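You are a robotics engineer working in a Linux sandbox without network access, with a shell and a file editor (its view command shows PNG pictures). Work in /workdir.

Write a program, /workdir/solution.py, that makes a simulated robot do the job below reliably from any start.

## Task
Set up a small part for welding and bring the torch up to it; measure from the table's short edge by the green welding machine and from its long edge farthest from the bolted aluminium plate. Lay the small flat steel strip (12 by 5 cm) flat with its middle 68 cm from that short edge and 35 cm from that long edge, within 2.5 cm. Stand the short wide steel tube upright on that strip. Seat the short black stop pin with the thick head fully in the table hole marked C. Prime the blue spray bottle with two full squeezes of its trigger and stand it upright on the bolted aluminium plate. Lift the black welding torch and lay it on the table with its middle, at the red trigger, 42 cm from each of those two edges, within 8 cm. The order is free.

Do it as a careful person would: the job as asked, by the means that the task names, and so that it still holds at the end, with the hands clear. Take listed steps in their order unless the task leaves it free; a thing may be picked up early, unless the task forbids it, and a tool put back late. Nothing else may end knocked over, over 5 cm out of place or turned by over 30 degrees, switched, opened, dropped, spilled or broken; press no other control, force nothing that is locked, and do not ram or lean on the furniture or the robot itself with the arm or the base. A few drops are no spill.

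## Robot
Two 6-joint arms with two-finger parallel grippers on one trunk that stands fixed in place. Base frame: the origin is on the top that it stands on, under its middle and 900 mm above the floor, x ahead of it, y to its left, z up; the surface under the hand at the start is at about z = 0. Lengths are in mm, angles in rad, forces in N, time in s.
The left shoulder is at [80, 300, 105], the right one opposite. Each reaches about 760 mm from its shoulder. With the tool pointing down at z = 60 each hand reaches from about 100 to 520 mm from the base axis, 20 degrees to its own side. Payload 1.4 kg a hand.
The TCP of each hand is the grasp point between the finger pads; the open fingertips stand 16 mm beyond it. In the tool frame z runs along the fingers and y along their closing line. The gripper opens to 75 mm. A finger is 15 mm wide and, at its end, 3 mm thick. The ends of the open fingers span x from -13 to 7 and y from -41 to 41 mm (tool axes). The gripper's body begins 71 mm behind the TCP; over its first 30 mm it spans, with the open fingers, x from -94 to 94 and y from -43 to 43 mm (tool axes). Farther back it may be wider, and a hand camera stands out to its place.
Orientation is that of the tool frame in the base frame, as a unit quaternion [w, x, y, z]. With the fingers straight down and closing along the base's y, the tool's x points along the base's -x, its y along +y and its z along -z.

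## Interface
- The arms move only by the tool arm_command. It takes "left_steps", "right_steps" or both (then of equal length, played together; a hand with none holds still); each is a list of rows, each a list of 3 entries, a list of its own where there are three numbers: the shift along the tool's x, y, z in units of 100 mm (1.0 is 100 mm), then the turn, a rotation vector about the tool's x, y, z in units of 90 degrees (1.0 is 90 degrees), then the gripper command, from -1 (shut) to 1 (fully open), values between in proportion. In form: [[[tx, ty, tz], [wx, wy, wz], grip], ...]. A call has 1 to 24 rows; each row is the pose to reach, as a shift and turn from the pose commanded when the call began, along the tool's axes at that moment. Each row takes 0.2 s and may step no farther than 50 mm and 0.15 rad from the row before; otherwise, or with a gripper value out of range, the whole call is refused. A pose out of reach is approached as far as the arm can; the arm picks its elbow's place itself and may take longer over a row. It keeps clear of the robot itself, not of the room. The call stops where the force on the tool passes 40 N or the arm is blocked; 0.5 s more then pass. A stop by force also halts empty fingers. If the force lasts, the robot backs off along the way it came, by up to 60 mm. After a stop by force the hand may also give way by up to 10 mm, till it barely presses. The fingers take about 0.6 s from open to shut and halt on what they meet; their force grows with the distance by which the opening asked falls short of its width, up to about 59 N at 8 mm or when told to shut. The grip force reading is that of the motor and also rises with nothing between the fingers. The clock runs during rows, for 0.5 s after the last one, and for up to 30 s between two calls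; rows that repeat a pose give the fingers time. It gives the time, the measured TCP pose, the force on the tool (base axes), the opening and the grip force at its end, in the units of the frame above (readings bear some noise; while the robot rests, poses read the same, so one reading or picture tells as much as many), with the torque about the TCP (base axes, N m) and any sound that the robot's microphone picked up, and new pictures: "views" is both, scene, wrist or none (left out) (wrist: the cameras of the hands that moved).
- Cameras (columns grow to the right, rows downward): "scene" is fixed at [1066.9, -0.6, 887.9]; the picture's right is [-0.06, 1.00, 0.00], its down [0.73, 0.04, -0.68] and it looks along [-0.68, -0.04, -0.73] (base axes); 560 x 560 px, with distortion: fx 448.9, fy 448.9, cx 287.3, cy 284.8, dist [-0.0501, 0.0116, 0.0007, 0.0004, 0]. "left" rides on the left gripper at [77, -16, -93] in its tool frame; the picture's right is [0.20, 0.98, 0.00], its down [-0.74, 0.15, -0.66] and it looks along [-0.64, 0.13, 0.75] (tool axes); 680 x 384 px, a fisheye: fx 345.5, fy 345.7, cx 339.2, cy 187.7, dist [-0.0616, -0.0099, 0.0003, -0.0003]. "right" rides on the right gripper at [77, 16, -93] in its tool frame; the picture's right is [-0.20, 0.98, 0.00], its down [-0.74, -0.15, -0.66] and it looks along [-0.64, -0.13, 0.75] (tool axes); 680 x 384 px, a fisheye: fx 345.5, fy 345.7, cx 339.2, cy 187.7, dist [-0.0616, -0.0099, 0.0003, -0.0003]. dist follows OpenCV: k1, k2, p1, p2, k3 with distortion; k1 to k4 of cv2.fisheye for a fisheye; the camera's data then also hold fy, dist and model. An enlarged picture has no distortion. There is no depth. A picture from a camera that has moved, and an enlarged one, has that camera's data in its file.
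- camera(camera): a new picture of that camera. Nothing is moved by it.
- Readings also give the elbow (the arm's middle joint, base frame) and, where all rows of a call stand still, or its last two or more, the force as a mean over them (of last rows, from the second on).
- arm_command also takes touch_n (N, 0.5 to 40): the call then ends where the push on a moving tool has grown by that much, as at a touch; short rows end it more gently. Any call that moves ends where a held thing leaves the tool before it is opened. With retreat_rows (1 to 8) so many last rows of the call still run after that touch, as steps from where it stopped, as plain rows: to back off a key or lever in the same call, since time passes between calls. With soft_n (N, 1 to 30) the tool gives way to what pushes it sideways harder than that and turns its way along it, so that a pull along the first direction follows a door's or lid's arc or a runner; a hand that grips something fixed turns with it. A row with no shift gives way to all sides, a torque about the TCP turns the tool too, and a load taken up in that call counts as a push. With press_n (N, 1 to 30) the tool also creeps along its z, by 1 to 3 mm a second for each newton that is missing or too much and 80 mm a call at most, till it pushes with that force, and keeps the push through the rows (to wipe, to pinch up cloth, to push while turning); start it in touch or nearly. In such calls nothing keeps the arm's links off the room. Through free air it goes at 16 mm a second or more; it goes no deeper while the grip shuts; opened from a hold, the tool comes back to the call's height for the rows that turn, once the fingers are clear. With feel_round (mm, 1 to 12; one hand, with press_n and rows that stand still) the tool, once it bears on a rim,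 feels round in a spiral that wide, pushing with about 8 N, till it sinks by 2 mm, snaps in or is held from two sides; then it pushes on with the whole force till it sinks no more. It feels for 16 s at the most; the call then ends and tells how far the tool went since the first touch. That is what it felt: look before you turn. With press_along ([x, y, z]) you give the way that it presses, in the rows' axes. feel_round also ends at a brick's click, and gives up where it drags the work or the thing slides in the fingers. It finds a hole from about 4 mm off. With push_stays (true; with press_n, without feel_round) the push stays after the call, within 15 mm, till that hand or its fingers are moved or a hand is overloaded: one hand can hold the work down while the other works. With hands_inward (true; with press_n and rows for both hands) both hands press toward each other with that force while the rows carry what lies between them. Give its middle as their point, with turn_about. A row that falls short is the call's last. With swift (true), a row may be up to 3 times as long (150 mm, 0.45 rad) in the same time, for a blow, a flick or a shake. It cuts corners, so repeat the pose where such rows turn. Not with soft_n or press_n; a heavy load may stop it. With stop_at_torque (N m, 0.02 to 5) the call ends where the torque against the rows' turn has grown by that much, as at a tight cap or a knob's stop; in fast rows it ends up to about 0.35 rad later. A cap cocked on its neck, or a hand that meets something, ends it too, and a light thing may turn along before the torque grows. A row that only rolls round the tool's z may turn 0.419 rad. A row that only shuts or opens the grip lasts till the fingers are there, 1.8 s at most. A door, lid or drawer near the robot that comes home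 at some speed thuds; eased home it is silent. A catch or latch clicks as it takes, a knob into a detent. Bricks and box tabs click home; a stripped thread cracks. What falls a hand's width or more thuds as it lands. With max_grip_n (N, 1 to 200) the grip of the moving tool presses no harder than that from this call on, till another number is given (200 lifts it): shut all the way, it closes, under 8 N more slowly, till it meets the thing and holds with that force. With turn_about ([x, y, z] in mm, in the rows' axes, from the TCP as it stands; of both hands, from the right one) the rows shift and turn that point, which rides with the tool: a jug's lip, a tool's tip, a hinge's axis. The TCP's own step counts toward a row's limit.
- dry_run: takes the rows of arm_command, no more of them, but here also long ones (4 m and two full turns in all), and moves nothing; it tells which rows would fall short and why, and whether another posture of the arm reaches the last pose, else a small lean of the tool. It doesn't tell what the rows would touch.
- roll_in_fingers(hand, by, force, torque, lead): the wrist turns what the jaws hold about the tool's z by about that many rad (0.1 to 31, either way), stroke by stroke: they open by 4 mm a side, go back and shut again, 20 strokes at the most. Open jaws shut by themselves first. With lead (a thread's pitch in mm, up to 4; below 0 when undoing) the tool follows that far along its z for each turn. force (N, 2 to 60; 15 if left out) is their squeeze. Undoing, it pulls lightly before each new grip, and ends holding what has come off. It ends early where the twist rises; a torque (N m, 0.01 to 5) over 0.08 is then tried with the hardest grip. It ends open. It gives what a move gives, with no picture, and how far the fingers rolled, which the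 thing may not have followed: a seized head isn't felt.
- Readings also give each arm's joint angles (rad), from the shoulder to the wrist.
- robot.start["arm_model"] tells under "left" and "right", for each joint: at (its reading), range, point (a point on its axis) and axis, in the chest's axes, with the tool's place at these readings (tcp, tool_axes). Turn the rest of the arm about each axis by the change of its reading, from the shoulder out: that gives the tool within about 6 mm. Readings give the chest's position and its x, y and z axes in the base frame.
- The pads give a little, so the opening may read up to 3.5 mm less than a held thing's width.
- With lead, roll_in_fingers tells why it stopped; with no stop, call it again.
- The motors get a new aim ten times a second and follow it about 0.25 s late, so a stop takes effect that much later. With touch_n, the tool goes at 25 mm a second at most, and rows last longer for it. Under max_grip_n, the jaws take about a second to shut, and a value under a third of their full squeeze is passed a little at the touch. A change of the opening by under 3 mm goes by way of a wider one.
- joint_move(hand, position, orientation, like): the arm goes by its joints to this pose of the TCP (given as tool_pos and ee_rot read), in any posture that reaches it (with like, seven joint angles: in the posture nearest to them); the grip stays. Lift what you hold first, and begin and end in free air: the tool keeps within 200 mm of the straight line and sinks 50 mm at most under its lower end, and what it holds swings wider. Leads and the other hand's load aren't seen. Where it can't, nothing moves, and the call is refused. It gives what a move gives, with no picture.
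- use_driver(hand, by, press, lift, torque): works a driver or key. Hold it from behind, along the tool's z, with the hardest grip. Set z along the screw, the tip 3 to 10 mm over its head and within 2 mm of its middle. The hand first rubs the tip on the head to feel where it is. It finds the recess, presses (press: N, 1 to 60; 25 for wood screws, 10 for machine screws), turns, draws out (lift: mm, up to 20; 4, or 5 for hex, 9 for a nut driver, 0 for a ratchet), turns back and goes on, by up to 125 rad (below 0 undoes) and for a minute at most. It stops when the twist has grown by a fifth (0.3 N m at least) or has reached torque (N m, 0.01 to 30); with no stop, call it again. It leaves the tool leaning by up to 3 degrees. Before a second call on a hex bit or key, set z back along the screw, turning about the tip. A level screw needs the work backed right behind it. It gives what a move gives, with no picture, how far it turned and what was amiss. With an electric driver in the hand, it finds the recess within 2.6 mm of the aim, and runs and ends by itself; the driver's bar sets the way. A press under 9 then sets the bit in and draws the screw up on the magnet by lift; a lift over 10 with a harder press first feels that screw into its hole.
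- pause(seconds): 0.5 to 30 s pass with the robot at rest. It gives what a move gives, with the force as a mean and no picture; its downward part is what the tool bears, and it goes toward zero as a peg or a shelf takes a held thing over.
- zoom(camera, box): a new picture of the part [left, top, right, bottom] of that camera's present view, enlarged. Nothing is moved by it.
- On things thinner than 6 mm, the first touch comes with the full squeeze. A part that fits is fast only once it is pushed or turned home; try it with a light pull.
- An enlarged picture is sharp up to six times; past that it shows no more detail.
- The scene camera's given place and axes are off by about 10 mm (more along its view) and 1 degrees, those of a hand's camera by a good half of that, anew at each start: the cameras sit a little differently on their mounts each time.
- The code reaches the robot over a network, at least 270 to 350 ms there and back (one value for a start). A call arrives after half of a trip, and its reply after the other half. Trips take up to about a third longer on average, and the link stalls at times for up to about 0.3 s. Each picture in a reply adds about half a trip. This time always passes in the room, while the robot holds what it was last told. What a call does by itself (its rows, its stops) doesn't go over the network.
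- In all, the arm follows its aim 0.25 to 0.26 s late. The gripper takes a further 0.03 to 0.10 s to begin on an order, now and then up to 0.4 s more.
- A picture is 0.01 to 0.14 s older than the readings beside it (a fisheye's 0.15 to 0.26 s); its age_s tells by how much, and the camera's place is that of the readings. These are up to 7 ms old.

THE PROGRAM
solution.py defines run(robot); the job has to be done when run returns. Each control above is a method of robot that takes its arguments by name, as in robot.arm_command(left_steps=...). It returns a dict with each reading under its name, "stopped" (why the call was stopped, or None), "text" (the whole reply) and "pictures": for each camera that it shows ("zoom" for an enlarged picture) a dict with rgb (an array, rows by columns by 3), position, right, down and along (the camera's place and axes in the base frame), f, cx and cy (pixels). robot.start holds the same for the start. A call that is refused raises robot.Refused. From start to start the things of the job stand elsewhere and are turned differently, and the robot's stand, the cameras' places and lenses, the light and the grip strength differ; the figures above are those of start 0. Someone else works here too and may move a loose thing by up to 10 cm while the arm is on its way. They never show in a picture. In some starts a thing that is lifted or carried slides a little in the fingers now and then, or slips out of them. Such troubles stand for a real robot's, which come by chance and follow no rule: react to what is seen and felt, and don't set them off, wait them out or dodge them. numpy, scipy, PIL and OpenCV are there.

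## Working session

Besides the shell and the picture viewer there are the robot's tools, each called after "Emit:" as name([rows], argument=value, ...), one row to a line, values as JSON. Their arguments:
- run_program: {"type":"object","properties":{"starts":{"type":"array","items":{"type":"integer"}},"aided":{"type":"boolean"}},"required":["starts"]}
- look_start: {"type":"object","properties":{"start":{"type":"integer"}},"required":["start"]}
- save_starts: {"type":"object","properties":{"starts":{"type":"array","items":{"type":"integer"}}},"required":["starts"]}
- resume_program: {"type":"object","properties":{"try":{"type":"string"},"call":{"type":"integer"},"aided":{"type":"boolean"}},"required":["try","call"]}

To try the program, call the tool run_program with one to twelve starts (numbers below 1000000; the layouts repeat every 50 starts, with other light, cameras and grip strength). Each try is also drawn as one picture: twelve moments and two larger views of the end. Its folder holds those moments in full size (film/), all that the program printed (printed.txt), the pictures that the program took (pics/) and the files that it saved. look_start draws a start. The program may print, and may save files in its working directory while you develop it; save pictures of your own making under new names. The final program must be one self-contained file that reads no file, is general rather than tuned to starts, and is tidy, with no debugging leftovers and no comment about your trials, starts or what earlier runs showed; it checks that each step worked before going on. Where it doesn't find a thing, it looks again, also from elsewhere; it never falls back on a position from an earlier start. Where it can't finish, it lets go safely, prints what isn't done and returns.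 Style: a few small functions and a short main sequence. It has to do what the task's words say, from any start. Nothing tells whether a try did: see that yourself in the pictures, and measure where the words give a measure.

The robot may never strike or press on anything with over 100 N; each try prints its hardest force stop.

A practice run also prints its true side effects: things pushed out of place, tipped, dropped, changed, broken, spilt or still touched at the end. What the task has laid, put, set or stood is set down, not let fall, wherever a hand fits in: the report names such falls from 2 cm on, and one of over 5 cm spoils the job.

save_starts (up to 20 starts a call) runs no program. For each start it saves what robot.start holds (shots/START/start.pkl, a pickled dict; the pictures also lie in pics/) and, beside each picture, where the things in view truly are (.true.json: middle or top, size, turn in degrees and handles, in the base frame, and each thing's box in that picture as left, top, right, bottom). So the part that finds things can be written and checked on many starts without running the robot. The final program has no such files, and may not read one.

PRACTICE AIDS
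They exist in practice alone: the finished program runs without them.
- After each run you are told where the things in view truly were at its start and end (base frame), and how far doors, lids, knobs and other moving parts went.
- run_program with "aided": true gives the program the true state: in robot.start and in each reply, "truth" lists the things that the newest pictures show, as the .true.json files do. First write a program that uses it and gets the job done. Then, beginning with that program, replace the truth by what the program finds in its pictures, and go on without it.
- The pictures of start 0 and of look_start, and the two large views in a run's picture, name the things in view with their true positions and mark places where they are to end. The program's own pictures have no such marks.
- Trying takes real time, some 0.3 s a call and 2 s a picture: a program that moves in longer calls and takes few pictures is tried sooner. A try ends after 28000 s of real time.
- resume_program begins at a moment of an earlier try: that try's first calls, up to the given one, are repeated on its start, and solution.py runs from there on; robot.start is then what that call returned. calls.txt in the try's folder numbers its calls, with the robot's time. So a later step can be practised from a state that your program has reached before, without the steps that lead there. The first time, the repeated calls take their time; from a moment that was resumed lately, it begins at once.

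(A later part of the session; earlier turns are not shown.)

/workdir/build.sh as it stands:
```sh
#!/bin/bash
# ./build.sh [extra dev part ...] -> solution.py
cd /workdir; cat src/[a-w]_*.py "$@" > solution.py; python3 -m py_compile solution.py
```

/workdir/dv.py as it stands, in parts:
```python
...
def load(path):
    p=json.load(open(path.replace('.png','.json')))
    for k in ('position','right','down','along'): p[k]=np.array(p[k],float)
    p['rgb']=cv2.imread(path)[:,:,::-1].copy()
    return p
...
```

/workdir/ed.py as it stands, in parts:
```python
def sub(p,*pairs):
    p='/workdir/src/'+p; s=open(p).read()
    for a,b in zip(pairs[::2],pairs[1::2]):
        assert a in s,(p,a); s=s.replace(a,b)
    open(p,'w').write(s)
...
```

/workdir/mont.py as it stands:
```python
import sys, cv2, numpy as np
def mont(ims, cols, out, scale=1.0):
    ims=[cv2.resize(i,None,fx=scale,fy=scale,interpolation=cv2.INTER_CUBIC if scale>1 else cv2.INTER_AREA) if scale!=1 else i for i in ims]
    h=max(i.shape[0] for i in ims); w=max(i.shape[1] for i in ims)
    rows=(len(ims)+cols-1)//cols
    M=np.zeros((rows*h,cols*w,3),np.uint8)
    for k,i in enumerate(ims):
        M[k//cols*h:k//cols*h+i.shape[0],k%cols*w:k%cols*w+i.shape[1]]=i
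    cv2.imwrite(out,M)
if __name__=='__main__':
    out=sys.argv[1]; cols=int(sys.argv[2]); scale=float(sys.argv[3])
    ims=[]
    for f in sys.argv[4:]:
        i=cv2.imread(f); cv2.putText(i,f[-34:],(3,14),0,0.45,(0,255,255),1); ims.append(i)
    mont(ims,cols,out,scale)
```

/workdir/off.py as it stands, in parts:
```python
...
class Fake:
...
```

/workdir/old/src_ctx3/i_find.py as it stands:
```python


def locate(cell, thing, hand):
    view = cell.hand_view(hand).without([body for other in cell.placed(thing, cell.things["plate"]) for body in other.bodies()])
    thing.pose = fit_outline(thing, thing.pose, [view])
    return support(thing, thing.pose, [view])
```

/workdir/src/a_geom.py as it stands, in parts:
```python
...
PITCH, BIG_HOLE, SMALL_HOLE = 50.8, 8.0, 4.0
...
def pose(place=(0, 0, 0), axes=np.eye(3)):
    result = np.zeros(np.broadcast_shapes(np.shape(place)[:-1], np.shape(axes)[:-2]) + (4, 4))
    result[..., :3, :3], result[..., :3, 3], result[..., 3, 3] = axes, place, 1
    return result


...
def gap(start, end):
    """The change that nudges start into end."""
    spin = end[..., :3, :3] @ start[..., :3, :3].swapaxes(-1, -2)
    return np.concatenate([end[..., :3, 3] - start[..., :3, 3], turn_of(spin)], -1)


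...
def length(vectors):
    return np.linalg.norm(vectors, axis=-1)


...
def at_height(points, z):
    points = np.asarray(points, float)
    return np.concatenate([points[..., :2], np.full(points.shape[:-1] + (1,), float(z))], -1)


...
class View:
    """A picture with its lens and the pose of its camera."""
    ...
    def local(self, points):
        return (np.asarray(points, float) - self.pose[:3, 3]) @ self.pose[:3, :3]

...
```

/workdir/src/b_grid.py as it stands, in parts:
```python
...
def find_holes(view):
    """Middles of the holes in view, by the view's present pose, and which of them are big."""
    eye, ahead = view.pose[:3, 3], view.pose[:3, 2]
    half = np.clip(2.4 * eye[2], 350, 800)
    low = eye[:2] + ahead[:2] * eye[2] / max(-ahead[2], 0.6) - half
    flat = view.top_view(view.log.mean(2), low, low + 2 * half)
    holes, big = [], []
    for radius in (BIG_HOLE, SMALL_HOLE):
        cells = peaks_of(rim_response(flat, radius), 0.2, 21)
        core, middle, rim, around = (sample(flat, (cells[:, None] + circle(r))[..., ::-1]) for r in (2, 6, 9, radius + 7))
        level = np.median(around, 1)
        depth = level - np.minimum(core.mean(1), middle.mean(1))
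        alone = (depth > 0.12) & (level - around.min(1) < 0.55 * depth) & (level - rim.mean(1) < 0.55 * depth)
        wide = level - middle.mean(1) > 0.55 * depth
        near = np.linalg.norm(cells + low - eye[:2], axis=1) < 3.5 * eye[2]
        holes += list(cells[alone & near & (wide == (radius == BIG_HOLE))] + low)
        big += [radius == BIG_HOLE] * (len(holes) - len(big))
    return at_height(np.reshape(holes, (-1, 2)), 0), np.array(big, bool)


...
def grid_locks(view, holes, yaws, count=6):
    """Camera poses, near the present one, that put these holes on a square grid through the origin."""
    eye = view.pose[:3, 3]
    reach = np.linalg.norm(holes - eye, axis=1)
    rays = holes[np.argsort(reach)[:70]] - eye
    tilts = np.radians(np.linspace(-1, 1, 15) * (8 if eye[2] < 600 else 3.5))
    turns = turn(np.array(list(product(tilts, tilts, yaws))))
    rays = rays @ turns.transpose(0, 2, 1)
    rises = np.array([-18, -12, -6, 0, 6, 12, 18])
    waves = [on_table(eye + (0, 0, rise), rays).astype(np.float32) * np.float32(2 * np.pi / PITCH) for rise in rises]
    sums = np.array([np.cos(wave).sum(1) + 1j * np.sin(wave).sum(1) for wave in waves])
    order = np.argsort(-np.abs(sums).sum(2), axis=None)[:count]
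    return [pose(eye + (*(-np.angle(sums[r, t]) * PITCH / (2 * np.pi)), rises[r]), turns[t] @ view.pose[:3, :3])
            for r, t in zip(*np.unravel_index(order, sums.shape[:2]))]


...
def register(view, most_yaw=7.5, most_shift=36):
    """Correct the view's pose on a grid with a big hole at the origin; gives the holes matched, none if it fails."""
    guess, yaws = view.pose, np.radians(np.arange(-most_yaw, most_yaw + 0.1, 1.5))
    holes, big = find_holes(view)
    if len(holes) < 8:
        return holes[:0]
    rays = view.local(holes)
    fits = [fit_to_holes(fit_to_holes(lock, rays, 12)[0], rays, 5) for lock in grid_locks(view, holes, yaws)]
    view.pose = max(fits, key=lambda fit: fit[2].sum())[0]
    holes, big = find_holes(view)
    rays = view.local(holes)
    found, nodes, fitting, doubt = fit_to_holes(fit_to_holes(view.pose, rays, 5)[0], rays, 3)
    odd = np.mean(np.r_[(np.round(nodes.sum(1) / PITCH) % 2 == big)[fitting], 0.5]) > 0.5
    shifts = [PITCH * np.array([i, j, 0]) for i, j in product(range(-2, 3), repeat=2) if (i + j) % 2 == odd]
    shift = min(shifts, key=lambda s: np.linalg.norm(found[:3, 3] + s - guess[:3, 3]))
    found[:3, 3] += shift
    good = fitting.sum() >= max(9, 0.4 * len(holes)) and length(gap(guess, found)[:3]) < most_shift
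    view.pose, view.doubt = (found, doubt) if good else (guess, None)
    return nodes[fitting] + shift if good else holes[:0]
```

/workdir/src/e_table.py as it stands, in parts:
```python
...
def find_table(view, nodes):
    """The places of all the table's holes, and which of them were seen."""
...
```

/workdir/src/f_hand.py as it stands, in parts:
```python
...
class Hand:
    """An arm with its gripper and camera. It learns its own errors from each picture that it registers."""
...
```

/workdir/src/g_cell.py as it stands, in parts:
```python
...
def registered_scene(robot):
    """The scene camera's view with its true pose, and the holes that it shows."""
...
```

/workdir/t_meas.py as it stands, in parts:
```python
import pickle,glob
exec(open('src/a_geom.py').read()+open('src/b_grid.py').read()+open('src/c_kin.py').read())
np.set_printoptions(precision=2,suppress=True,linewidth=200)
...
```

```bash
cd /workdir && cat src/i_find.py && cat src/l_run.py && cat ed.py
```

```text
# ---------------------------------------------------------------- keeping track of the things

SURE, LEAST = 0.6, 0.45
# What the hands can reach, from the robot's origin: as a rectangle, and as squares (middle, half size) to enlarge.
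WORK_AREA = np.array([(110, -480), (560, 330)])
OVERVIEW = [((320, -220, 50), 230), ((340, 130, 20), 210), ((590, -30, 30), 240)]
TALL, LOW = ("bottle", "pendant"), ("torch", "pin", "strip", "tube")


def ground(cell, thing, frame):
    """The height of what lies under the middle of the thing in this pose."""
    below = at_height(carry(frame, thing.middle), 3)[None]
    return max([0.0] + [other.top() for other in cell.placed(thing) if other.flat and other.distance(below)[0] < 0])


def unhidden(cell, thing, views):
    bodies = [body for other in cell.placed(thing) if not other.flat for body in other.bodies()]
    return [view.without(bodies) for view in views]


def best_match(cell, thing, views, guesses):
    """The support and the pose of the best fit from these guesses that doesn't lie within a larger thing."""
    larger, best = [other for other in cell.placed(thing) if other.radius > 75 and not other.flat], (0.0, None)
    for guess in guesses:
        frame = fit_outline(thing, raised(guess, ground(cell, thing, guess)), views, reaches=(8 + 6 * (thing.radius > 150), 8, 5, 3, 2))
        if thing.radius > 75 or all(other.distance(carry(frame, thing.skin)).min() > -5 for other in larger):
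            best = max(best, (support(thing, frame, views), frame), key=first)
    return best


def search(cell, thing, views, area, rests):
    """The support and the pose of the best match for the thing within a rectangle."""
    guesses = likely_places(thing, views, *area, rests, 8)
    best = best_match(cell, thing, views, guesses)
    if best[0] < SURE + 0.1:
        nearby = [frame for guess in guesses[:3] for frame in slid(thing, guess, views)]
        best = max(best, best_match(cell, thing, views, nearby), key=first)
    return best


def spot(cell, thing, views, everywhere=False):
    """Find the thing in the views: where it was, else round about, standing or toppled. Tells whether it was found."""
    views, best = unhidden(cell, thing, views), (0.0, None)
    for known in (thing.pose, thing.left_at):
        if known is not None and best[0] < SURE:
            frame = fit_outline(thing, known, views)
            best = max(best, (support(thing, frame, views) + 0.05, frame), key=first)
    corners = [] if thing.pose is None else [thing.place()[:2] - 190, thing.place()[:2] + 190]
    if everywhere or thing.pose is None:
        corners += list(cell.origin[:2] + WORK_AREA)
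    for rests in (thing.rests[:1], thing.rests[1:]):
        if rests and best[0] < SURE:
            best = max(best, search(cell, thing, views, (np.min(corners, 0), np.max(corners, 0)), rests), key=first)
    if best[0] >= LEAST:
        thing.pose = best[1]
    return best[0] >= LEAST


def take_bearing(cell, thing, hand, near, far):
    """A level hand's camera sees no holes: the thing, as the scene camera places it, tells where the hand is."""
    spot(cell, thing, [far])
    seen = fit_outline(thing, thing.pose, [near], 5 * np.eye(6)[:3])
    found = support(thing, seen, [near]) > SURE
    hand.errors[:3] += found * gap(seen, thing.pose)[:3]
    return found


def locate(cell, thing, hand):
    """Look at the thing from the hand and from the scene camera; gives how far it is from where it was thought to be."""
    expected, level = thing.pose, hand.tool()[2, 2] > -0.22
    views = [cell.hand_view(hand), cell.scene_view(thing.place(), thing.radius + 110)]
    if not (level and take_bearing(cell, thing, hand, *views) or spot(cell, thing, views)):
        raise Failed(f"the {thing.name} is not where it was")
    return differs(thing, expected, thing.pose)


def fit_held(thing, tool, hold, views):
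    """The pose of a load on the tool: about as it was taken, unless it clearly has slid or swung in the fingers."""
    in_tool_axes = np.kron(np.eye(2), tool[:3, :3].T)

    def fitted(change, free):
        pivot = nudged(tool, change @ in_tool_axes)
        frame = fit_outline(thing, pivot @ hold, views, np.diag(free) @ in_tool_axes, pivot, (5, 3, 2, 2))
        return support(thing, frame, views), inv(tool) @ frame

    still = fitted(np.zeros(6), (2, 1.5, 0.02, 1e-4, 1e-4, 0.02))
    slides = [fitted((x, 0, z, 0, swing, 0), (3, 1.5, 3, 1e-3, 0.08, 0.02))
              for x, z, swing in product((0, 8, -8), (0, 8), (0, 0.2, -0.2)) if still[0] < SURE + 0.15]
    return max([(still[0] + 0.12, still[1]), (LEAST, hold)] + slides, key=first)[1]


def locate_held(cell, hand):
    """See how the load sits in the fingers now; gives the pictures."""
    thing = hand.load
    if not hand.holds():
        raise Failed(f"the {thing.name} slipped out")
    views = [cell.hand_view(hand), cell.scene_view(carry(hand.held(), thing.middle), thing.radius + 70)]
    hand.hold = fit_held(thing, hand.tool(), hand.hold, unhidden(cell, thing, views))
    return [view.without([carry(hand.held(), points) for points in thing.solids]) for view in views]


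def find_hole_c(cell, views):
    """The big hole within reach that is marked C, or None while the mark doesn't show."""
    holes = cell.holes[np.round(cell.holes.sum(2) / PITCH) % 2 == 0]
    holes = holes[(np.clip(holes[:, :2], *(cell.origin[:2] + WORK_AREA)) == holes[:, :2]).all(1)]
    scores = [max(marked_c(view, hole) for view in views) for hole in holes]
    return holes[np.argmax(scores)] if max(scores) > 0.7 else None


def green_share(view):
    """The share of the picture that is green against its own whites."""
    colours = cv2.GaussianBlur(view.log, (0, 0), 2)[view.cover == view.cover.max()]
    white = np.median(colours[colours.sum(1) >= np.percentile(colours.sum(1), 75)], 0)
    red, green, blue = (colours - white).T
    return np.mean((green > red + 0.02) & (green > blue + 0.05) & (colours.mean(1) > np.log(40)))


def find_welder(cell):
    """The side (1 is left) on which the green machine stands beyond the table, or None if the pictures don't tell."""
    green = {}
    for hand in cell.hands:
        if visit(cell, hand, hand.lookouts[0]):
            green[hand.side] = green_share(*unhidden(cell, None, [cell.hand_view(hand)]))
        rest(cell, hand)
    return next((side for side in green if green[side] > 0.002 + 3 * green.get(-side, 0)), None)


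def look_over(cell, stray):
    """Look over the table from the scene camera and from both hands, and find what is on it."""
    things = cell.things
    for _ in range(1 if all(hand.resting for hand in cell.hands) else 2):
        views = [cell.scene_view(cell.origin + middle, half) for middle, half in OVERVIEW]
        views += [cell.hand_view(hand) for hand in cell.hands]
        for name in TALL:
            spot(cell, things[name], views, True)
        rest(cell)
    for hand in cell.hands:
        views += [cell.hand_view(hand) for lookout in hand.lookouts[1:-1] if visit(cell, hand, lookout, stray)]
        rest(cell, hand)
    if things["plate"].pose is None:
        things["plate"].pose = find_plate(things["plate"], unhidden(cell, things["plate"], views), cell.holes, cell.seen)
    for name in TALL + LOW:
        if not spot(cell, things[name], views, True):
            things[name].pose = None
    if cell.hole_c is None:
        cell.hole_c = find_hole_c(cell, unhidden(cell, things["plate"], views))
    if cell.welder_side is None:
        cell.welder_side = find_welder(cell)


def survey(cell):
    """Look over the table until all is found, each time from farther off the usual lookouts."""
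    for stray in (0.3, 1.5, 2.2):
        look_over(cell, stray)
        if cell.measurable() and len(cell.placed()) == len(cell.things):
            return


def measured(cell, from_short, from_long):
    """The point at these distances from the short edge by the welding machine and the long edge far from the plate."""
    middle, half = cell.holes.mean((0, 1)), np.array(TABLE_HOLES) * PITCH / 2
    sides = np.sign(middle[0] - cell.things["plate"].place()[0]), cell.welder_side
    return middle + (*(sides * (half - (from_long, from_short))), 0)


def work_through(cell):
    """Look, do what is left to do, and look again, until all is seen to be done or has been tried enough."""
    tries = Counter()
    for _ in range(MOST_ROUNDS):
        try:
            survey(cell)
            steps = [step for step in STEPS if not is_done(cell, step) and tries[step] < MOST_TRIES]
            if not steps:
                return
            for step in sorted(steps, key=lambda step: tries[step] // 3):
                tries[step] += 1
                carry_out(cell, step)
        except cell.mishaps as trouble:
            print("Looking again:", trouble)
            make_safe(cell)


def run(robot):
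    try:
        cell = Cell(robot)
    except Failed as trouble:
        print("Nothing is done:", trouble)
        return
    work_through(cell)
    for step in STEPS:
        print("Done:" if is_done(cell, step) else "NOT done:", step.words)
def sub(p,*pairs):
    p='/workdir/src/'+p; s=open(p).read()
    for a,b in zip(pairs[::2],pairs[1::2]):
        assert a in s,(p,a); s=s.replace(a,b)
    open(p,'w').write(s)
def cut(p,start,end,new):
    p='/workdir/src/'+p; s=open(p).read(); a=s.index(start); b=s.index(end,a+1) if end else len(s)
    open(p,'w').write(s[:a]+new+s[b:])
```

```bash
cd /workdir && python - <<'EOF'
from ed import *
sub('b_grid.py',
'''    """Middles of the holes in view, by the view's present pose, and which of them are big."""''',
'''    """Middles of the holes in view, by the view's present pose, and how big each one looks (0 to 1)."""''',
'''    holes, big = [], []
''','''    holes, sizes = [], []
''',
'''        wide = level - middle.mean(1) > 0.55 * depth
        near = np.linalg.norm(cells + low - eye[:2], axis=1) < 3.5 * eye[2]
        holes += list(cells[alone & near & (wide == (radius == BIG_HOLE))] + low)
        big += [radius == BIG_HOLE] * (len(holes) - len(big))
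    return at_height(np.reshape(holes, (-1, 2)), 0), np.array(big, bool)
''','''        size = np.clip((level - middle.mean(1)) / np.maximum(depth, 0.12), 0, 1)
        kept = alone & (length(cells + low - eye[:2]) < 3.5 * eye[2]) & ((size > 0.55) == (radius == BIG_HOLE))
        holes += list(cells[kept] + low)
        sizes += list(size[kept])
    return at_height(np.reshape(holes, (-1, 2)), 0), np.array(sizes)
''',
'''    """Camera poses, near the present one, that put these holes on a square grid through the origin."""
    eye = view.pose[:3, 3]
    reach = np.linalg.norm(holes - eye, axis=1)
    rays = holes[np.argsort(reach)[:70]] - eye
    tilts = np.radians(np.linspace(-1, 1, 15) * (8 if eye[2] < 600 else 3.5))
''','''    """Camera poses, near the present one, that put these holes on a square grid through the origin.

    A hand's camera goes by the nearest holes; one high up goes by those in the middle, as the table's sides have holes too.
    """
    eye = view.pose[:3, 3]
    centre, number, most_tilt = (eye, 70, 8) if eye[2] < 500 else (np.median(holes, 0), 150, 3.5)
    rays = holes[np.argsort(length(holes - centre))[:number]] - eye
    tilts = np.radians(np.linspace(-1, 1, 15) * most_tilt)
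''',
'''    holes, big = find_holes(view)
    if len(holes) < 8:''','''    holes, _ = find_holes(view)
    if len(holes) < 8:''',
'''    holes, big = find_holes(view)
    rays = view.local(holes)
    found,''','''    holes, sizes = find_holes(view)
    rays = view.local(holes)
    found,''',
'''    odd = np.mean(np.r_[(np.round(nodes.sum(1) / PITCH) % 2 == big)[fitting], 0.5]) > 0.5
''','''    parities = np.round(nodes.sum(1) / PITCH) % 2
    odd = np.argmax([np.mean(np.r_[sizes[fitting & (parities == parity)], 0.5]) for parity in (0, 1)])
''')
EOF
cat > t_sreg.py <<'EOF'
from off import *
import os
ks=sorted(int(k) for k in os.listdir('shots'))
if len(sys.argv)>1: ks=ks[int(sys.argv[1])::2] if sys.argv[1] in '01' else [int(a) for a in sys.argv[1:]]
bad=[]
for k in ks:
    r=Fake(k); T={t['name']:t for t in r.start['truth']}; dy=T['welding table']['top'][1]+10
    t0=time.time()
    r.camera=lambda camera: r.start
    try: v,nodes=registered_scene(r)
    except Failed:
        print(k,'FAIL',np.round(r.start['pictures']['scene']['position'])); bad.append(k); continue
    hs,sz=find_holes(v); nd=np.round(hs/PITCH); ok=length(hs-nd*PITCH)<4; par=nd.sum(1)%2
    sep=sz[ok&(par==0)].mean(),sz[ok&(par==1)].mean()
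    holes,seen=find_table(v,nodes)
    shift, ahead = gap(v.told, v.pose)[:3], v.pose[:3, 2]
    origin = shift - ahead * shift[2] / ahead[2]
    true_origin=np.r_[holes[0,0,:2]-(-74.6,574.6+dy-23*PITCH),0]; err=(origin-true_origin)[:2]
    w=[]
    for n in ('right','left'):
        h=Hand(r,n,origin)
        if h.sightings:
            g=gap(View(r.start['pictures'][n]).told,h.sightings[0][1]); w.append((g[:3]-true_origin).round())
        else: w.append(np.full(3,999))
    flag='  <<<<' if abs(err).max()>18 or np.abs(w).max()>28 else ''
    if flag: bad.append(k)
    print(k,np.round(v.told[:3,3]),'n',len(nodes),len(hs),seen.sum(),'sz %.2f %.2f'%sep,'shift',shift.round(),'err',err.round(),'wrists',*w,f'{time.time()-t0:.1f}s',flag,flush=True)
print('bad',bad)
EOF
(OMP_NUM_THREADS=1 python t_sreg.py 0 > /tmp/sreg0.txt 2>&1 &) ; OMP_NUM_THREADS=1 timeout 570 python t_sreg.py 1 > /tmp/sreg1.txt 2>&1; cat /tmp/sreg[01].txt | grep -c .;  cat /tmp/sreg[01].txt | grep "FAIL\|<<<\|bad\|Error"; awk 'NR%6==0' /tmp/sreg1.txt
```

```text
77
14 [1355.  399. 1000.] n 326 416 269 sz 0.57 0.20 shift [16.  9. -7.] err [  1. -23.] wrists [ 7.  5. -6.] [-5. -1.  2.] 17.7s   <<<<
1010 [1345.  -44. 1109.] n 288 384 260 sz 0.53 0.23 shift [ 29. -22. -14.] err [20. -7.] wrists [-8. -1.  0.] [-7.  5. -9.] 12.9s   <<<<
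KeyError: 'welding table'
11 [1056.  544. 1210.] n 285 338 243 sz 0.62 0.17 shift [-26. -10.  -1.] err [2. 6.] wrists [-4. -1.  1.] [ 6. -1.  4.] 17.7s 
23 [ 773.  589. 1310.] n 232 289 216 sz 0.61 0.14 shift [ 29. -13.  -8.] err [9. 8.] wrists [ 7. -6.  2.] [-2.  5.  7.] 13.1s 
1003 [ 906.  278. 1020.] n 297 372 268 sz 0.66 0.16 shift [30. -9.  2.] err [5. 5.] wrists [-1. 10. -7.] [ 1. -5. -1.] 13.1s 
1015 [1051.  426.  746.] n 276 340 237 sz 0.57 0.22 shift [-24. -14.   8.] err [-7. -3.] wrists [ 0. -7.  1.] [ 4.  7. -2.] 13.7s 
1027 [926. 384. 916.] n 279 337 241 sz 0.64 0.16 shift [-27. -10.  -2.] err [1. 6.] wrists [10. -3.  7.] [-5. -2. -4.] 12.6s 
1059 [1152. -320.  704.] n 226 301 184 sz 0.60 0.16 shift [ 11.  31. -14.] err [ 7. -7.] wrists [4. 9. 5.] [-1.  0.  6.] 11.0s 
```

```bash
cd /workdir && pkill -f t_sreg; python - <<'EOF'
import json,os
for k in ['0','14','1060','1061','1062','1063','1064','1065','1066','1067']:
    T={t['name']:t for c in ('left','right','scene') for t in json.load(open(f'/workdir/shots/{k}/pics/000_{c}.true.json'))['things']}
    print(k,[(n,T[n].get('top') or T[n].get('centre')) for n in T if 'table' in n or 'plate' in n or 'hole' in n])
EOF
tail -3 /tmp/sreg0.txt /tmp/sreg1.txt
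```

```text
0 [('welding table', [300.0, -10.0, 0.0]), ('fixture hole marked C', [332.0, -187.0, -22.0]), ('aluminium adapter plate', [596.0, -26.0, 13.0])]
14 [('welding table', [300.0, -10.0, 0.0]), ('fixture hole marked C', [332.0, -187.0, -22.0]), ('aluminium adapter plate', [596.0, -26.0, 13.0])]
1060 [('welding table', [300.0, 40.0, 0.0]), ('fixture hole marked C', [332.0, -137.0, -22.0]), ('aluminium adapter plate', [596.0, 24.0, 13.0])]
1061 [('fixture hole marked C', [332.0, -187.0, -22.0]), ('aluminium adapter plate', [596.0, -26.0, 13.0])]
1062 [('welding table', [300.0, -10.0, 0.0]), ('fixture hole marked C', [332.0, -187.0, -22.0]), ('aluminium adapter plate', [596.0, -26.0, 13.0])]
1063 [('welding table', [300.0, -60.0, 0.0]), ('fixture hole marked C', [332.0, -237.0, -22.0]), ('aluminium adapter plate', [596.0, -76.0, 13.0])]
1064 [('welding table', [300.0, -10.0, 0.0]), ('fixture hole marked C', [332.0, -187.0, -22.0]), ('aluminium adapter plate', [596.0, -26.0, 13.0])]
1065 [('welding table', [300.0, -10.0, 0.0]), ('fixture hole marked C', [332.0, -187.0, -22.0]), ('aluminium adapter plate', [596.0, -26.0, 13.0])]
1066 [('welding table', [300.0, 40.0, 0.0]), ('fixture hole marked C', [332.0, -137.0, -22.0]), ('aluminium adapter plate', [596.0, 24.0, 13.0])]
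1067 [('welding table', [300.0, -10.0, 0.0]), ('fixture hole marked C', [332.0, -187.0, -22.0]), ('aluminium adapter plate', [596.0, -26.0, 13.0])]tail: option used in invalid context -- 3
```

```bash
cd /workdir && sed -i "s/dy=T\['welding table'\]\['top'\]\[1\]+10/P=T['aluminium adapter plate']; dy=(P.get('top') or P['centre'])[1]+26/" t_sreg.py && (OMP_NUM_THREADS=1 python t_sreg.py 0 > /tmp/sreg0.txt 2>&1 &) ; OMP_NUM_THREADS=1 python t_sreg.py 1 > /tmp/sreg1.txt 2>&1; sleep 20; cat /tmp/sreg[01].txt | grep -c .;  cat /tmp/sreg[01].txt | grep "FAIL\|<<<\|bad\|Error"
```

```text
Still running in the background as job /tmp/bash_jobs.1000/5c92249c1305 (pid 11183).
```

```bash
cd /workdir && cat /tmp/sreg[01].txt | grep -c .;  cat /tmp/sreg[01].txt | grep "FAIL\|<<<\|bad\|Error"
```

```text
141
14 [1355.  399. 1000.] n 326 416 269 sz 0.57 0.20 shift [16.  9. -7.] err [  1. -23.] wrists [ 7.  5. -6.] [-5. -1.  2.] 25.3s   <<<<
1010 [1345.  -44. 1109.] n 288 384 260 sz 0.53 0.23 shift [ 29. -22. -14.] err [20. -7.] wrists [-8. -1.  0.] [-7.  5. -9.] 15.8s   <<<<
```

```bash
cd /workdir && cat /tmp/sreg[01].txt | grep -c .;  cat /tmp/sreg[01].txt | grep "FAIL\|<<<\|bad\|Error"; cat /tmp/sreg[01].txt | grep -o "n [0-9]* [0-9]* [0-9]* sz [0-9.]* [0-9.]*" | awk '{r=$2/$3; d=$6-$7; if(r<mr||mr=="")mr=r; if(d<md||md=="")md=d} END{print mr, md}'
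./build.sh src/x_debug.py src/y_run.py; cat src/y_run.py
```

```text
172
14 [1355.  399. 1000.] n 326 416 269 sz 0.57 0.20 shift [16.  9. -7.] err [  1. -23.] wrists [ 7.  5. -6.] [-5. -1.  2.] 25.3s   <<<<
1010 [1345.  -44. 1109.] n 288 384 260 sz 0.53 0.23 shift [ 29. -22. -14.] err [20. -7.] wrists [-8. -1.  0.] [-7.  5. -9.] 15.8s   <<<<
1202 [1187.  175.  678.] n 246 305 216 sz 0.54 0.23 shift [ 25. -12.  17.] err [-23.   1.] wrists [-12.  -7.   1.] [-6.  3. -4.] 18.5s   <<<<
bad [14, 1010, 1202]
bad []
0.687339 0.24


MOST_ROUNDS = 6
real_run = run
def run(robot):
    watch(robot)
    try: real_run(robot)
    except Exception: traceback.print_exc()
    P('END cpu %.0f' % time.process_time()); print((' ' * 150 + '\n') * 40)
```

Emit:
run_program(starts=[1054,1168,1055,1107,1001,1117,1061,628,706,1010,1202,1122], aided=true)

```text
start 1054: the program ran to its end; ended at 625 s after 252 calls; force stops 0; side effects: none; picture: runs/036_start1054/film.png
truly, at the start (base frame, mm): welding torch middle [404.0, 38.0, 17.0], turned 118.0 degrees; welding table top [300.0, -60.0, 0.0], turned -90.0 degrees; short stop pin middle [230.0, -50.0, 32.0], turned -90.0 degrees; fixture hole marked C top [332.0, -237.0, -22.0], turned -90.0 degrees; steel coupon middle [241.0, -218.0, 3.0], turned 0.0 degrees; tube offcut middle [180.0, -210.0, 15.0], turned -90.0 degrees; anti-spatter spray middle [385.0, -334.0, 112.0], turned 135.0 degrees; anti-spatter spray trigger middle [407.0, -356.0, 180.0], turned to -0.0 degrees (shut 0.0, open 20.0); aluminium adapter plate top [596.0, -76.0, 13.0], turned -90.0 degrees; pliers handle middle [420.0, 372.0, 125.0], turned to 0.1 degrees (shut 0.0, open 24.0); welding pliers middle [390.0, 380.0, 107.0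], turned -13.0 degrees; torch nozzle middle [337.0, -103.0, 17.0], turned 118.0 degrees; steel tool stand middle [403.0, 391.0, 59.0], turned -58.0 degrees; pendant power switch middle [262.0, -364.0, 64.0], turned to 12.0 degrees (shut -12.0, open 12.0); torch trigger middle [414.0, 41.0, 17.0], turned to -0.0 degrees (shut 0.0, open 9.0); voltage trim knob middle [222.0, -364.0, 71.0], turned to -0.0 degrees (shut -90.0, open 90.0)
truly, at the end (base frame, mm): welding torch middle [312.0, 138.0, 17.0], turned 94.0 degrees; welding table top [300.0, -60.0, 0.0], turned -90.0 degrees; short stop pin middle [332.0, -238.0, 10.0], turned -89.0 degrees; fixture hole marked C top [332.0, -237.0, -22.0], turned -90.0 degrees; steel coupon middle [250.0, -130.0, 3.0], turned -164.0 degrees; tube offcut middle [249.0, -130.0, 21.0], turned -90.0 degrees; anti-spatter spray middle [594.0, -87.0, 125.0], turned -164.0 degrees; anti-spatter spray trigger middle [623.0, -79.0, 193.0], turned to -0.0 degrees (shut 0.0, open 20.0); aluminium adapter plate top [596.0, -76.0, 13.0], turned -90.0 degrees; voltage trim knob middle [222.0, -364.0, 71.0], turned to -0.0 degrees (shut -90.0, open 90.0); pendant power switch middle [262.0, -364.0, 64.0], turned to 12.0 degrees (shut -12.0, open 12.0); arc enable button middle [182.0, -374.0, 61.0], slid to -0.0 (shut 0.0, open 2.0); clear button middle [183.0, -409.0, 63.0], slid to -0.0 (shut 0.0, open 2.0); control pendant middle [231.0, -425.0, 33.0], turned -88.0 degrees; gas test button middle [185.0, -444.0, 61.0], slid to -0.0 (shut 0.0, open 2.0); emergency stop button middle [262.0, -479.0, 79.0], slid to 0.0 (shut 0.0, open 5.0)
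truly, parts that move: anti-spatter spray trigger turns from 0 (shut) to 20 (open) degrees: -0 at the start, -0 to 20 on the way, -0 at the end; pliers handle turns from 0 (shut) to 24 (open) degrees: 0.1 at the start, 0.1 to 0.1 on the way, 0.1 at the end; pendant power switch turns from -12 (shut) to 12 (open) degrees: 12 at the start, 12 to 12 on the way, 12 at the end; torch trigger turns from 0 (shut) to 9 (open) degrees: -0 at the start, -0 to -0 on the way, -0 at the end; voltage trim knob turns from -90 (shut) to 90 (open) degrees: -0 at the start, -0 to -0 on the way, -0 at the end; emergency stop button slides from 0 (shut) to 5 (open) mm: 0 at the start, 0 to 0 on the way, 0 at the end; jog direction switch turns from -12 (shut) to 12 (open) degrees: -12 at the start, -12 to -12 on the way, -12 at the end; arc enable button slides from 0 (shut) to 2 (open) mm: -0 at the start, -0 to -0 on the way, -0 at the end

start 1168: the program ran to its end; ended at 635 s after 263 calls; force stops 0; side effects: none; picture: runs/036_start1168/film.png
truly, at the start (base frame, mm): welding torch middle [404.0, 38.0, 17.0], turned 118.0 degrees; welding table top [300.0, -60.0, 0.0], turned -90.0 degrees; short stop pin middle [230.0, -50.0, 32.0], turned -90.0 degrees; fixture hole marked C top [332.0, -237.0, -22.0], turned -90.0 degrees; steel coupon middle [266.0, -270.0, 3.0], turned 0.0 degrees; tube offcut middle [158.0, -186.0, 15.0], turned 2.0 degrees; anti-spatter spray middle [390.0, -372.0, 112.0], turned -37.0 degrees; anti-spatter spray trigger middle [366.0, -354.0, 180.0], turned to -0.0 degrees (shut 0.0, open 20.0); aluminium adapter plate top [596.0, -76.0, 13.0], turned -90.0 degrees; pliers handle middle [420.0, 372.0, 125.0], turned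 to 0.1 degrees (shut 0.0, open 24.0); welding pliers middle [390.0, 380.0, 107.0], turned -13.0 degrees; steel tool stand middle [403.0, 391.0, 59.0], turned -58.0 degrees; torch nozzle middle [337.0, -103.0, 17.0], turned 118.0 degrees; pendant power switch middle [262.0, -364.0, 64.0], turned to 12.0 degrees (shut -12.0, open 12.0); voltage trim knob middle [222.0, -364.0, 71.0], turned to -0.0 degrees (shut -90.0, open 90.0); low bench clamp pad middle [509.0, -449.0, 88.0], turned to -0.0 degrees (shut -25.0, open 35.0)
truly, at the end (base frame, mm): welding torch middle [322.0, 134.0, 17.0], turned 96.0 degrees; welding table top [300.0, -60.0, 0.0], turned -90.0 degrees; short stop pin middle [331.0, -237.0, 10.0], turned -92.0 degrees; fixture hole marked C top [332.0, -237.0, -22.0], turned -90.0 degrees; steel coupon middle [250.0, -130.0, 3.0], turned 15.0 degrees; tube offcut middle [250.0, -131.0, 21.0], turned 2.0 degrees; anti-spatter spray middle [564.0, -86.0, 125.0], turned 9.0 degrees; anti-spatter spray trigger middle [534.0, -91.0, 193.0], turned to -0.0 degrees (shut 0.0, open 20.0); aluminium adapter plate top [596.0, -76.0, 13.0], turned -90.0 degrees; voltage trim knob middle [222.0, -364.0, 71.0], turned to -0.0 degrees (shut -90.0, open 90.0); pendant power switch middle [262.0, -364.0, 64.0], turned to 12.0 degrees (shut -12.0, open 12.0); arc enable button middle [182.0, -374.0, 61.0], slid to -0.0 (shut 0.0, open 2.0); clear button middle [183.0, -409.0, 63.0], slid to -0.0 (shut 0.0, open 2.0); control pendant middle [231.0, -425.0, 33.0], turned -88.0 degrees; gas test button middle [185.0, -444.0, 61.0], slid to -0.0 (shut 0.0, open 2.0); welding pliers middle [390.0, 380.0, 107.0], turned -13.0 degrees
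truly, parts that move: anti-spatter spray trigger turns from 0 (shut) to 20 (open) degrees: -0 at the start, -0 to 20 on the way, -0 at the end; pliers handle turns from 0 (shut) to 24 (open) degrees: 0.1 at the start, 0.1 to 0.1 on the way, 0.1 at the end; pendant power switch turns from -12 (shut) to 12 (open) degrees: 12 at the start, 12 to 12 on the way, 12 at the end; voltage trim knob turns from -90 (shut) to 90 (open) degrees: -0 at the start, -0 to -0 on the way, -0 at the end; low bench clamp pad turns from -25 (shut) to 35 (open) degrees: -0 at the start, -0 to -0 on the way, -0 at the end; emergency stop button slides from 0 (shut) to 5 (open) mm: 0 at the start, 0 to 0 on the way, 0 at the end; arc enable button slides from 0 (shut) to 2 (open) mm: -0 at the start, -0 to -0 on the way, -0 at the end; clear button slides from 0 (shut) to 2 (open) mm: -0 at the start, -0 to -0 on the way, -0 at the end

start 1055: the program ran to its end; ended at 741 s after 306 calls; force stops 0; side effects: none; picture: runs/036_start1055/film.png
truly, at the start (base frame, mm): welding torch middle [404.0, 88.0, 17.0], turned 118.0 degrees; welding table top [300.0, -10.0, 0.0], turned -90.0 degrees; short stop pin middle [230.0, 0.0, 32.0], turned -90.0 degrees; fixture hole marked C top [332.0, -187.0, -22.0], turned -90.0 degrees; steel coupon middle [249.0, -177.0, 3.0], turned 0.0 degrees; tube offcut middle [181.0, -74.0, 15.0], turned 1.0 degrees; anti-spatter spray middle [377.0, -191.0, 112.0], turned 62.0 degrees; anti-spatter spray trigger middle [363.0, -218.0, 180.0], turned to -0.0 degrees (shut 0.0, open 20.0); aluminium adapter plate top [596.0, -26.0, 13.0], turned -90.0 degrees; pliers handle middle [420.0, 422.0, 125.0], turned to 0.1 degrees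 (shut 0.0, open 24.0); welding pliers middle [390.0, 430.0, 107.0], turned -13.0 degrees; pendant power switch middle [262.0, -314.0, 64.0], turned to 12.0 degrees (shut -12.0, open 12.0); steel tool stand middle [403.0, 441.0, 59.0], turned -58.0 degrees; voltage trim knob middle [222.0, -314.0, 71.0], turned to -0.0 degrees (shut -90.0, open 90.0); emergency stop button middle [262.0, -429.0, 79.0], slid to 0.0 (shut 0.0, open 5.0); control pendant middle [231.0, -375.0, 33.0], turned -88.0 degrees
truly, at the end (base frame, mm): welding torch middle [323.0, 187.0, 17.0], turned 96.0 degrees; welding table top [300.0, -10.0, 0.0], turned -90.0 degrees; short stop pin middle [332.0, -188.0, 10.0], turned -134.0 degrees; fixture hole marked C top [332.0, -187.0, -22.0], turned -90.0 degrees; steel coupon middle [250.0, -80.0, 3.0], turned 16.0 degrees; tube offcut middle [249.0, -79.0, 21.0], turned -1.0 degrees; anti-spatter spray middle [587.0, -69.0, 125.0], turned 123.0 degrees; anti-spatter spray trigger middle [603.0, -94.0, 193.0], turned to -0.0 degrees (shut 0.0, open 20.0); aluminium adapter plate top [596.0, -26.0, 13.0], turned -90.0 degrees; voltage trim knob middle [222.0, -314.0, 71.0], turned to -0.0 degrees (shut -90.0, open 90.0); pendant power switch middle [262.0, -314.0, 64.0], turned to 12.0 degrees (shut -12.0, open 12.0); arc enable button middle [182.0, -324.0, 61.0], slid to -0.0 (shut 0.0, open 2.0); clear button middle [183.0, -359.0, 63.0], slid to -0.0 (shut 0.0, open 2.0); gas test button middle [185.0, -394.0, 61.0], slid to -0.0 (shut 0.0, open 2.0); control pendant middle [231.0, -375.0, 33.0], turned -88.0 degrees; emergency stop button middle [262.0, -429.0, 79.0], slid to 0.0 (shut 0.0, open 5.0)
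truly, parts that move: anti-spatter spray trigger turns from 0 (shut) to 20 (open) degrees: -0 at the start, -0 to 20 on the way, -0 at the end; pliers handle turns from 0 (shut) to 24 (open) degrees: 0.1 at the start, 0.1 to 0.1 on the way, 0.1 at the end; pendant power switch turns from -12 (shut) to 12 (open) degrees: 12 at the start, 12 to 12 on the way, 12 at the end; voltage trim knob turns from -90 (shut) to 90 (open) degrees: -0 at the start, -0 to -0 on the way, -0 at the end; emergency stop button slides from 0 (shut) to 5 (open) mm: 0 at the start, 0 to 0 on the way, 0 at the end; jog direction switch turns from -12 (shut) to 12 (open) degrees: -12 at the start, -12 to -12 on the way, -12 at the end; arc enable button slides from 0 (shut) to 2 (open) mm: -0 at the start, -0 to -0 on the way, -0 at the end; clear button slides from 0 (shut) to 2 (open) mm: -0 at the start, -0 to -0 on the way, -0 at the end

start 1107: the program ran to its end; ended at 689 s after 274 calls; force stops 0; side effects: none; picture: runs/036_start1107/film.png
truly, at the start (base frame, mm): welding torch middle [404.0, 88.0, 17.0], turned 118.0 degrees; welding table top [300.0, -10.0, 0.0], turned -90.0 degrees; short stop pin middle [230.0, 0.0, 32.0], turned -90.0 degrees; fixture hole marked C top [332.0, -187.0, -22.0], turned -90.0 degrees; steel coupon middle [340.0, -159.0, 3.0], turned 0.0 degrees; tube offcut middle [200.0, -214.0, 15.0], turned 88.0 degrees; anti-spatter spray middle [426.0, -318.0, 112.0], turned -1.0 degrees; anti-spatter spray trigger middle [395.0, -317.0, 180.0], turned to -0.0 degrees (shut 0.0, open 20.0); aluminium adapter plate top [596.0, -26.0, 13.0], turned -90.0 degrees; pliers handle middle [420.0, 422.0, 125.0], turned to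 0.1 degrees (shut 0.0, open 24.0); welding pliers middle [390.0, 430.0, 107.0], turned -13.0 degrees; steel tool stand middle [403.0, 441.0, 59.0], turned -58.0 degrees; pendant power switch middle [262.0, -314.0, 64.0], turned to 12.0 degrees (shut -12.0, open 12.0); voltage trim knob middle [222.0, -314.0, 71.0], turned to -0.0 degrees (shut -90.0, open 90.0); torch nozzle middle [337.0, -53.0, 17.0], turned 118.0 degrees; low bench clamp pad middle [509.0, -399.0, 88.0], turned to -0.0 degrees (shut -25.0, open 35.0)
truly, at the end (base frame, mm): welding torch middle [320.0, 182.0, 17.0], turned 96.0 degrees; welding table top [300.0, -10.0, 0.0], turned -90.0 degrees; short stop pin middle [332.0, -188.0, 10.0], turned -90.0 degrees; fixture hole marked C top [332.0, -187.0, -22.0], turned -90.0 degrees; steel coupon middle [250.0, -81.0, 3.0], turned 16.0 degrees; tube offcut middle [249.0, -81.0, 21.0], turned 88.0 degrees; anti-spatter spray middle [567.0, -47.0, 125.0], turned 25.0 degrees; anti-spatter spray trigger middle [539.0, -60.0, 193.0], turned to -0.0 degrees (shut 0.0, open 20.0); aluminium adapter plate top [596.0, -26.0, 13.0], turned -90.0 degrees; voltage trim knob middle [222.0, -314.0, 71.0], turned to -0.0 degrees (shut -90.0, open 90.0); pendant power switch middle [262.0, -314.0, 64.0], turned to 12.0 degrees (shut -12.0, open 12.0); arc enable button middle [182.0, -324.0, 61.0], slid to -0.0 (shut 0.0, open 2.0); clear button middle [183.0, -359.0, 63.0], slid to -0.0 (shut 0.0, open 2.0); gas test button middle [185.0, -394.0, 61.0], slid to -0.0 (shut 0.0, open 2.0); control pendant middle [231.0, -375.0, 33.0], turned -88.0 degrees; emergency stop button middle [262.0, -429.0, 79.0], slid to 0.0 (shut 0.0, open 5.0)
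truly, parts that move: anti-spatter spray trigger turns from 0 (shut) to 20 (open) degrees: -0 at the start, -0 to 20 on the way, -0 at the end; pliers handle turns from 0 (shut) to 24 (open) degrees: 0.1 at the start, 0.1 to 0.1 on the way, 0.1 at the end; pendant power switch turns from -12 (shut) to 12 (open) degrees: 12 at the start, 12 to 12 on the way, 12 at the end; voltage trim knob turns from -90 (shut) to 90 (open) degrees: -0 at the start, -0 to -0 on the way, -0 at the end; low bench clamp pad turns from -25 (shut) to 35 (open) degrees: -0 at the start, -0 to -0 on the way, -0 at the end; emergency stop button slides from 0 (shut) to 5 (open) mm: 0 at the start, 0 to 0 on the way, 0 at the end; jog direction switch turns from -12 (shut) to 12 (open) degrees: -12 at the start, -12 to -12 on the way, -12 at the end; arc enable button slides from 0 (shut) to 2 (open) mm: -0 at the start, -0 to -0 on the way, -0 at the end

start 1001: the program ran to its end; ended at 874 s after 339 calls; force stops 0; side effects: none; picture: runs/036_start1001/film.png
truly, at the start (base frame, mm): welding torch middle [404.0, 38.0, 17.0], turned 118.0 degrees; welding table top [300.0, -60.0, 0.0], turned -90.0 degrees; short stop pin middle [230.0, -50.0, 32.0], turned -90.0 degrees; fixture hole marked C top [332.0, -237.0, -22.0], turned -90.0 degrees; steel coupon middle [343.0, -212.0, 3.0], turned 0.0 degrees; tube offcut middle [151.0, -193.0, 15.0], turned 2.0 degrees; anti-spatter spray middle [394.0, -356.0, 112.0], turned 156.0 degrees; anti-spatter spray trigger middle [422.0, -369.0, 180.0], turned to -0.0 degrees (shut 0.0, open 20.0); aluminium adapter plate top [596.0, -76.0, 13.0], turned -90.0 degrees; pliers handle middle [420.0, 372.0, 125.0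], turned to 0.1 degrees (shut 0.0, open 24.0); welding pliers middle [390.0, 380.0, 107.0], turned -13.0 degrees; torch nozzle middle [337.0, -103.0, 17.0], turned 118.0 degrees; steel tool stand middle [403.0, 391.0, 59.0], turned -58.0 degrees; pendant power switch middle [262.0, -364.0, 64.0], turned to 12.0 degrees (shut -12.0, open 12.0); torch trigger middle [414.0, 41.0, 17.0], turned to -0.0 degrees (shut 0.0, open 9.0); voltage trim knob middle [222.0, -364.0, 71.0], turned to -0.0 degrees (shut -90.0, open 90.0)
truly, at the end (base frame, mm): welding torch middle [323.0, 133.0, 17.0], turned 96.0 degrees; welding table top [300.0, -60.0, 0.0], turned -90.0 degrees; short stop pin middle [332.0, -238.0, 10.0], turned -85.0 degrees; fixture hole marked C top [332.0, -237.0, -22.0], turned -90.0 degrees; steel coupon middle [249.0, -130.0, 3.0], turned 15.0 degrees; tube offcut middle [249.0, -131.0, 21.0], turned 2.0 degrees; anti-spatter spray middle [600.0, -90.0, 125.0], turned 159.0 degrees; anti-spatter spray trigger middle [628.0, -101.0, 193.0], turned to -0.0 degrees (shut 0.0, open 20.0); aluminium adapter plate top [596.0, -76.0, 13.0], turned -90.0 degrees; voltage trim knob middle [222.0, -364.0, 71.0], turned to -0.0 degrees (shut -90.0, open 90.0); pendant power switch middle [262.0, -364.0, 64.0], turned to 12.0 degrees (shut -12.0, open 12.0); arc enable button middle [182.0, -374.0, 61.0], slid to -0.0 (shut 0.0, open 2.0); clear button middle [183.0, -409.0, 63.0], slid to -0.0 (shut 0.0, open 2.0); control pendant middle [231.0, -425.0, 33.0], turned -88.0 degrees; gas test button middle [185.0, -444.0, 61.0], slid to -0.0 (shut 0.0, open 2.0); welding pliers middle [390.0, 380.0, 107.0], turned -13.0 degrees
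truly, parts that move: anti-spatter spray trigger turns from 0 (shut) to 20 (open) degrees: -0 at the start, -0 to 20 on the way, -0 at the end; pliers handle turns from 0 (shut) to 24 (open) degrees: 0.1 at the start, 0.1 to 0.1 on the way, 0.1 at the end; pendant power switch turns from -12 (shut) to 12 (open) degrees: 12 at the start, 12 to 12 on the way, 12 at the end; torch trigger turns from 0 (shut) to 9 (open) degrees: -0 at the start, -0 to -0 on the way, -0 at the end; voltage trim knob turns from -90 (shut) to 90 (open) degrees: -0 at the start, -0 to -0 on the way, -0 at the end; arc enable button slides from 0 (shut) to 2 (open) mm: -0 at the start, -0 to -0 on the way, -0 at the end; gas test button slides from 0 (shut) to 2 (open) mm: -0 at the start, -0 to -0 on the way, -0 at the end; emergency stop button slides from 0 (shut) to 5 (open) mm: 0 at the start, 0 to 0 on the way, 0 at the end

start 1117: the program ran to its end; ended at 604 s after 255 calls; force stops 0; side effects: none; picture: runs/036_start1117/film.png
truly, at the start (base frame, mm): welding torch middle [404.0, 88.0, 17.0], turned 118.0 degrees; welding table top [300.0, -10.0, 0.0], turned -90.0 degrees; short stop pin middle [230.0, 0.0, 32.0], turned -90.0 degrees; fixture hole marked C top [332.0, -187.0, -22.0], turned -90.0 degrees; steel coupon middle [181.0, -88.0, 3.0], turned 0.0 degrees; tube offcut middle [169.0, -201.0, 15.0], turned -178.0 degrees; anti-spatter spray middle [404.0, -144.0, 112.0], turned 6.0 degrees; anti-spatter spray trigger middle [374.0, -147.0, 180.0], turned to -0.0 degrees (shut 0.0, open 20.0); aluminium adapter plate top [596.0, -26.0, 13.0], turned -90.0 degrees; pliers handle middle [420.0, 422.0, 125.0], turned to 0.1 degrees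 (shut 0.0, open 24.0); welding pliers middle [390.0, 430.0, 107.0], turned -13.0 degrees; pendant power switch middle [262.0, -314.0, 64.0], turned to 12.0 degrees (shut -12.0, open 12.0); steel tool stand middle [403.0, 441.0, 59.0], turned -58.0 degrees; voltage trim knob middle [222.0, -314.0, 71.0], turned to -0.0 degrees (shut -90.0, open 90.0); emergency stop button middle [262.0, -429.0, 79.0], slid to 0.0 (shut 0.0, open 5.0); control pendant middle [231.0, -375.0, 33.0], turned -88.0 degrees
truly, at the end (base frame, mm): welding torch middle [322.0, 184.0, 17.0], turned 96.0 degrees; welding table top [300.0, -10.0, 0.0], turned -90.0 degrees; short stop pin middle [332.0, -188.0, 10.0], turned -90.0 degrees; fixture hole marked C top [332.0, -187.0, -22.0], turned -90.0 degrees; steel coupon middle [249.0, -79.0, 3.0], turned -30.0 degrees; tube offcut middle [250.0, -79.0, 21.0], turned -178.0 degrees; anti-spatter spray middle [568.0, -40.0, 125.0], turned 22.0 degrees; anti-spatter spray trigger middle [540.0, -52.0, 193.0], turned to -0.0 degrees (shut 0.0, open 20.0); aluminium adapter plate top [596.0, -26.0, 13.0], turned -90.0 degrees; voltage trim knob middle [222.0, -314.0, 71.0], turned to -0.0 degrees (shut -90.0, open 90.0); pendant power switch middle [262.0, -314.0, 64.0], turned to 12.0 degrees (shut -12.0, open 12.0); arc enable button middle [182.0, -324.0, 61.0], slid to -0.0 (shut 0.0, open 2.0); clear button middle [183.0, -359.0, 63.0], slid to -0.0 (shut 0.0, open 2.0); gas test button middle [185.0, -394.0, 61.0], slid to -0.0 (shut 0.0, open 2.0); control pendant middle [231.0, -375.0, 33.0], turned -88.0 degrees; emergency stop button middle [262.0, -429.0, 79.0], slid to 0.0 (shut 0.0, open 5.0)
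truly, parts that move: anti-spatter spray trigger turns from 0 (shut) to 20 (open) degrees: -0 at the start, -0 to 20 on the way, -0 at the end; pliers handle turns from 0 (shut) to 24 (open) degrees: 0.1 at the start, 0.1 to 0.1 on the way, 0.1 at the end; pendant power switch turns from -12 (shut) to 12 (open) degrees: 12 at the start, 12 to 12 on the way, 12 at the end; voltage trim knob turns from -90 (shut) to 90 (open) degrees: -0 at the start, -0 to -0 on the way, -0 at the end; emergency stop button slides from 0 (shut) to 5 (open) mm: 0 at the start, 0 to 0 on the way, 0 at the end; jog direction switch turns from -12 (shut) to 12 (open) degrees: -12 at the start, -12 to -12 on the way, -12 at the end; arc enable button slides from 0 (shut) to 2 (open) mm: -0 at the start, -0 to -0 on the way, -0 at the end; clear button slides from 0 (shut) to 2 (open) mm: -0 at the start, -0 to -0 on the way, -0 at the end

start 1061: the program ran to its end; ended at 668 s after 261 calls; force stops 0; side effects: none; picture: runs/036_start1061/film.png
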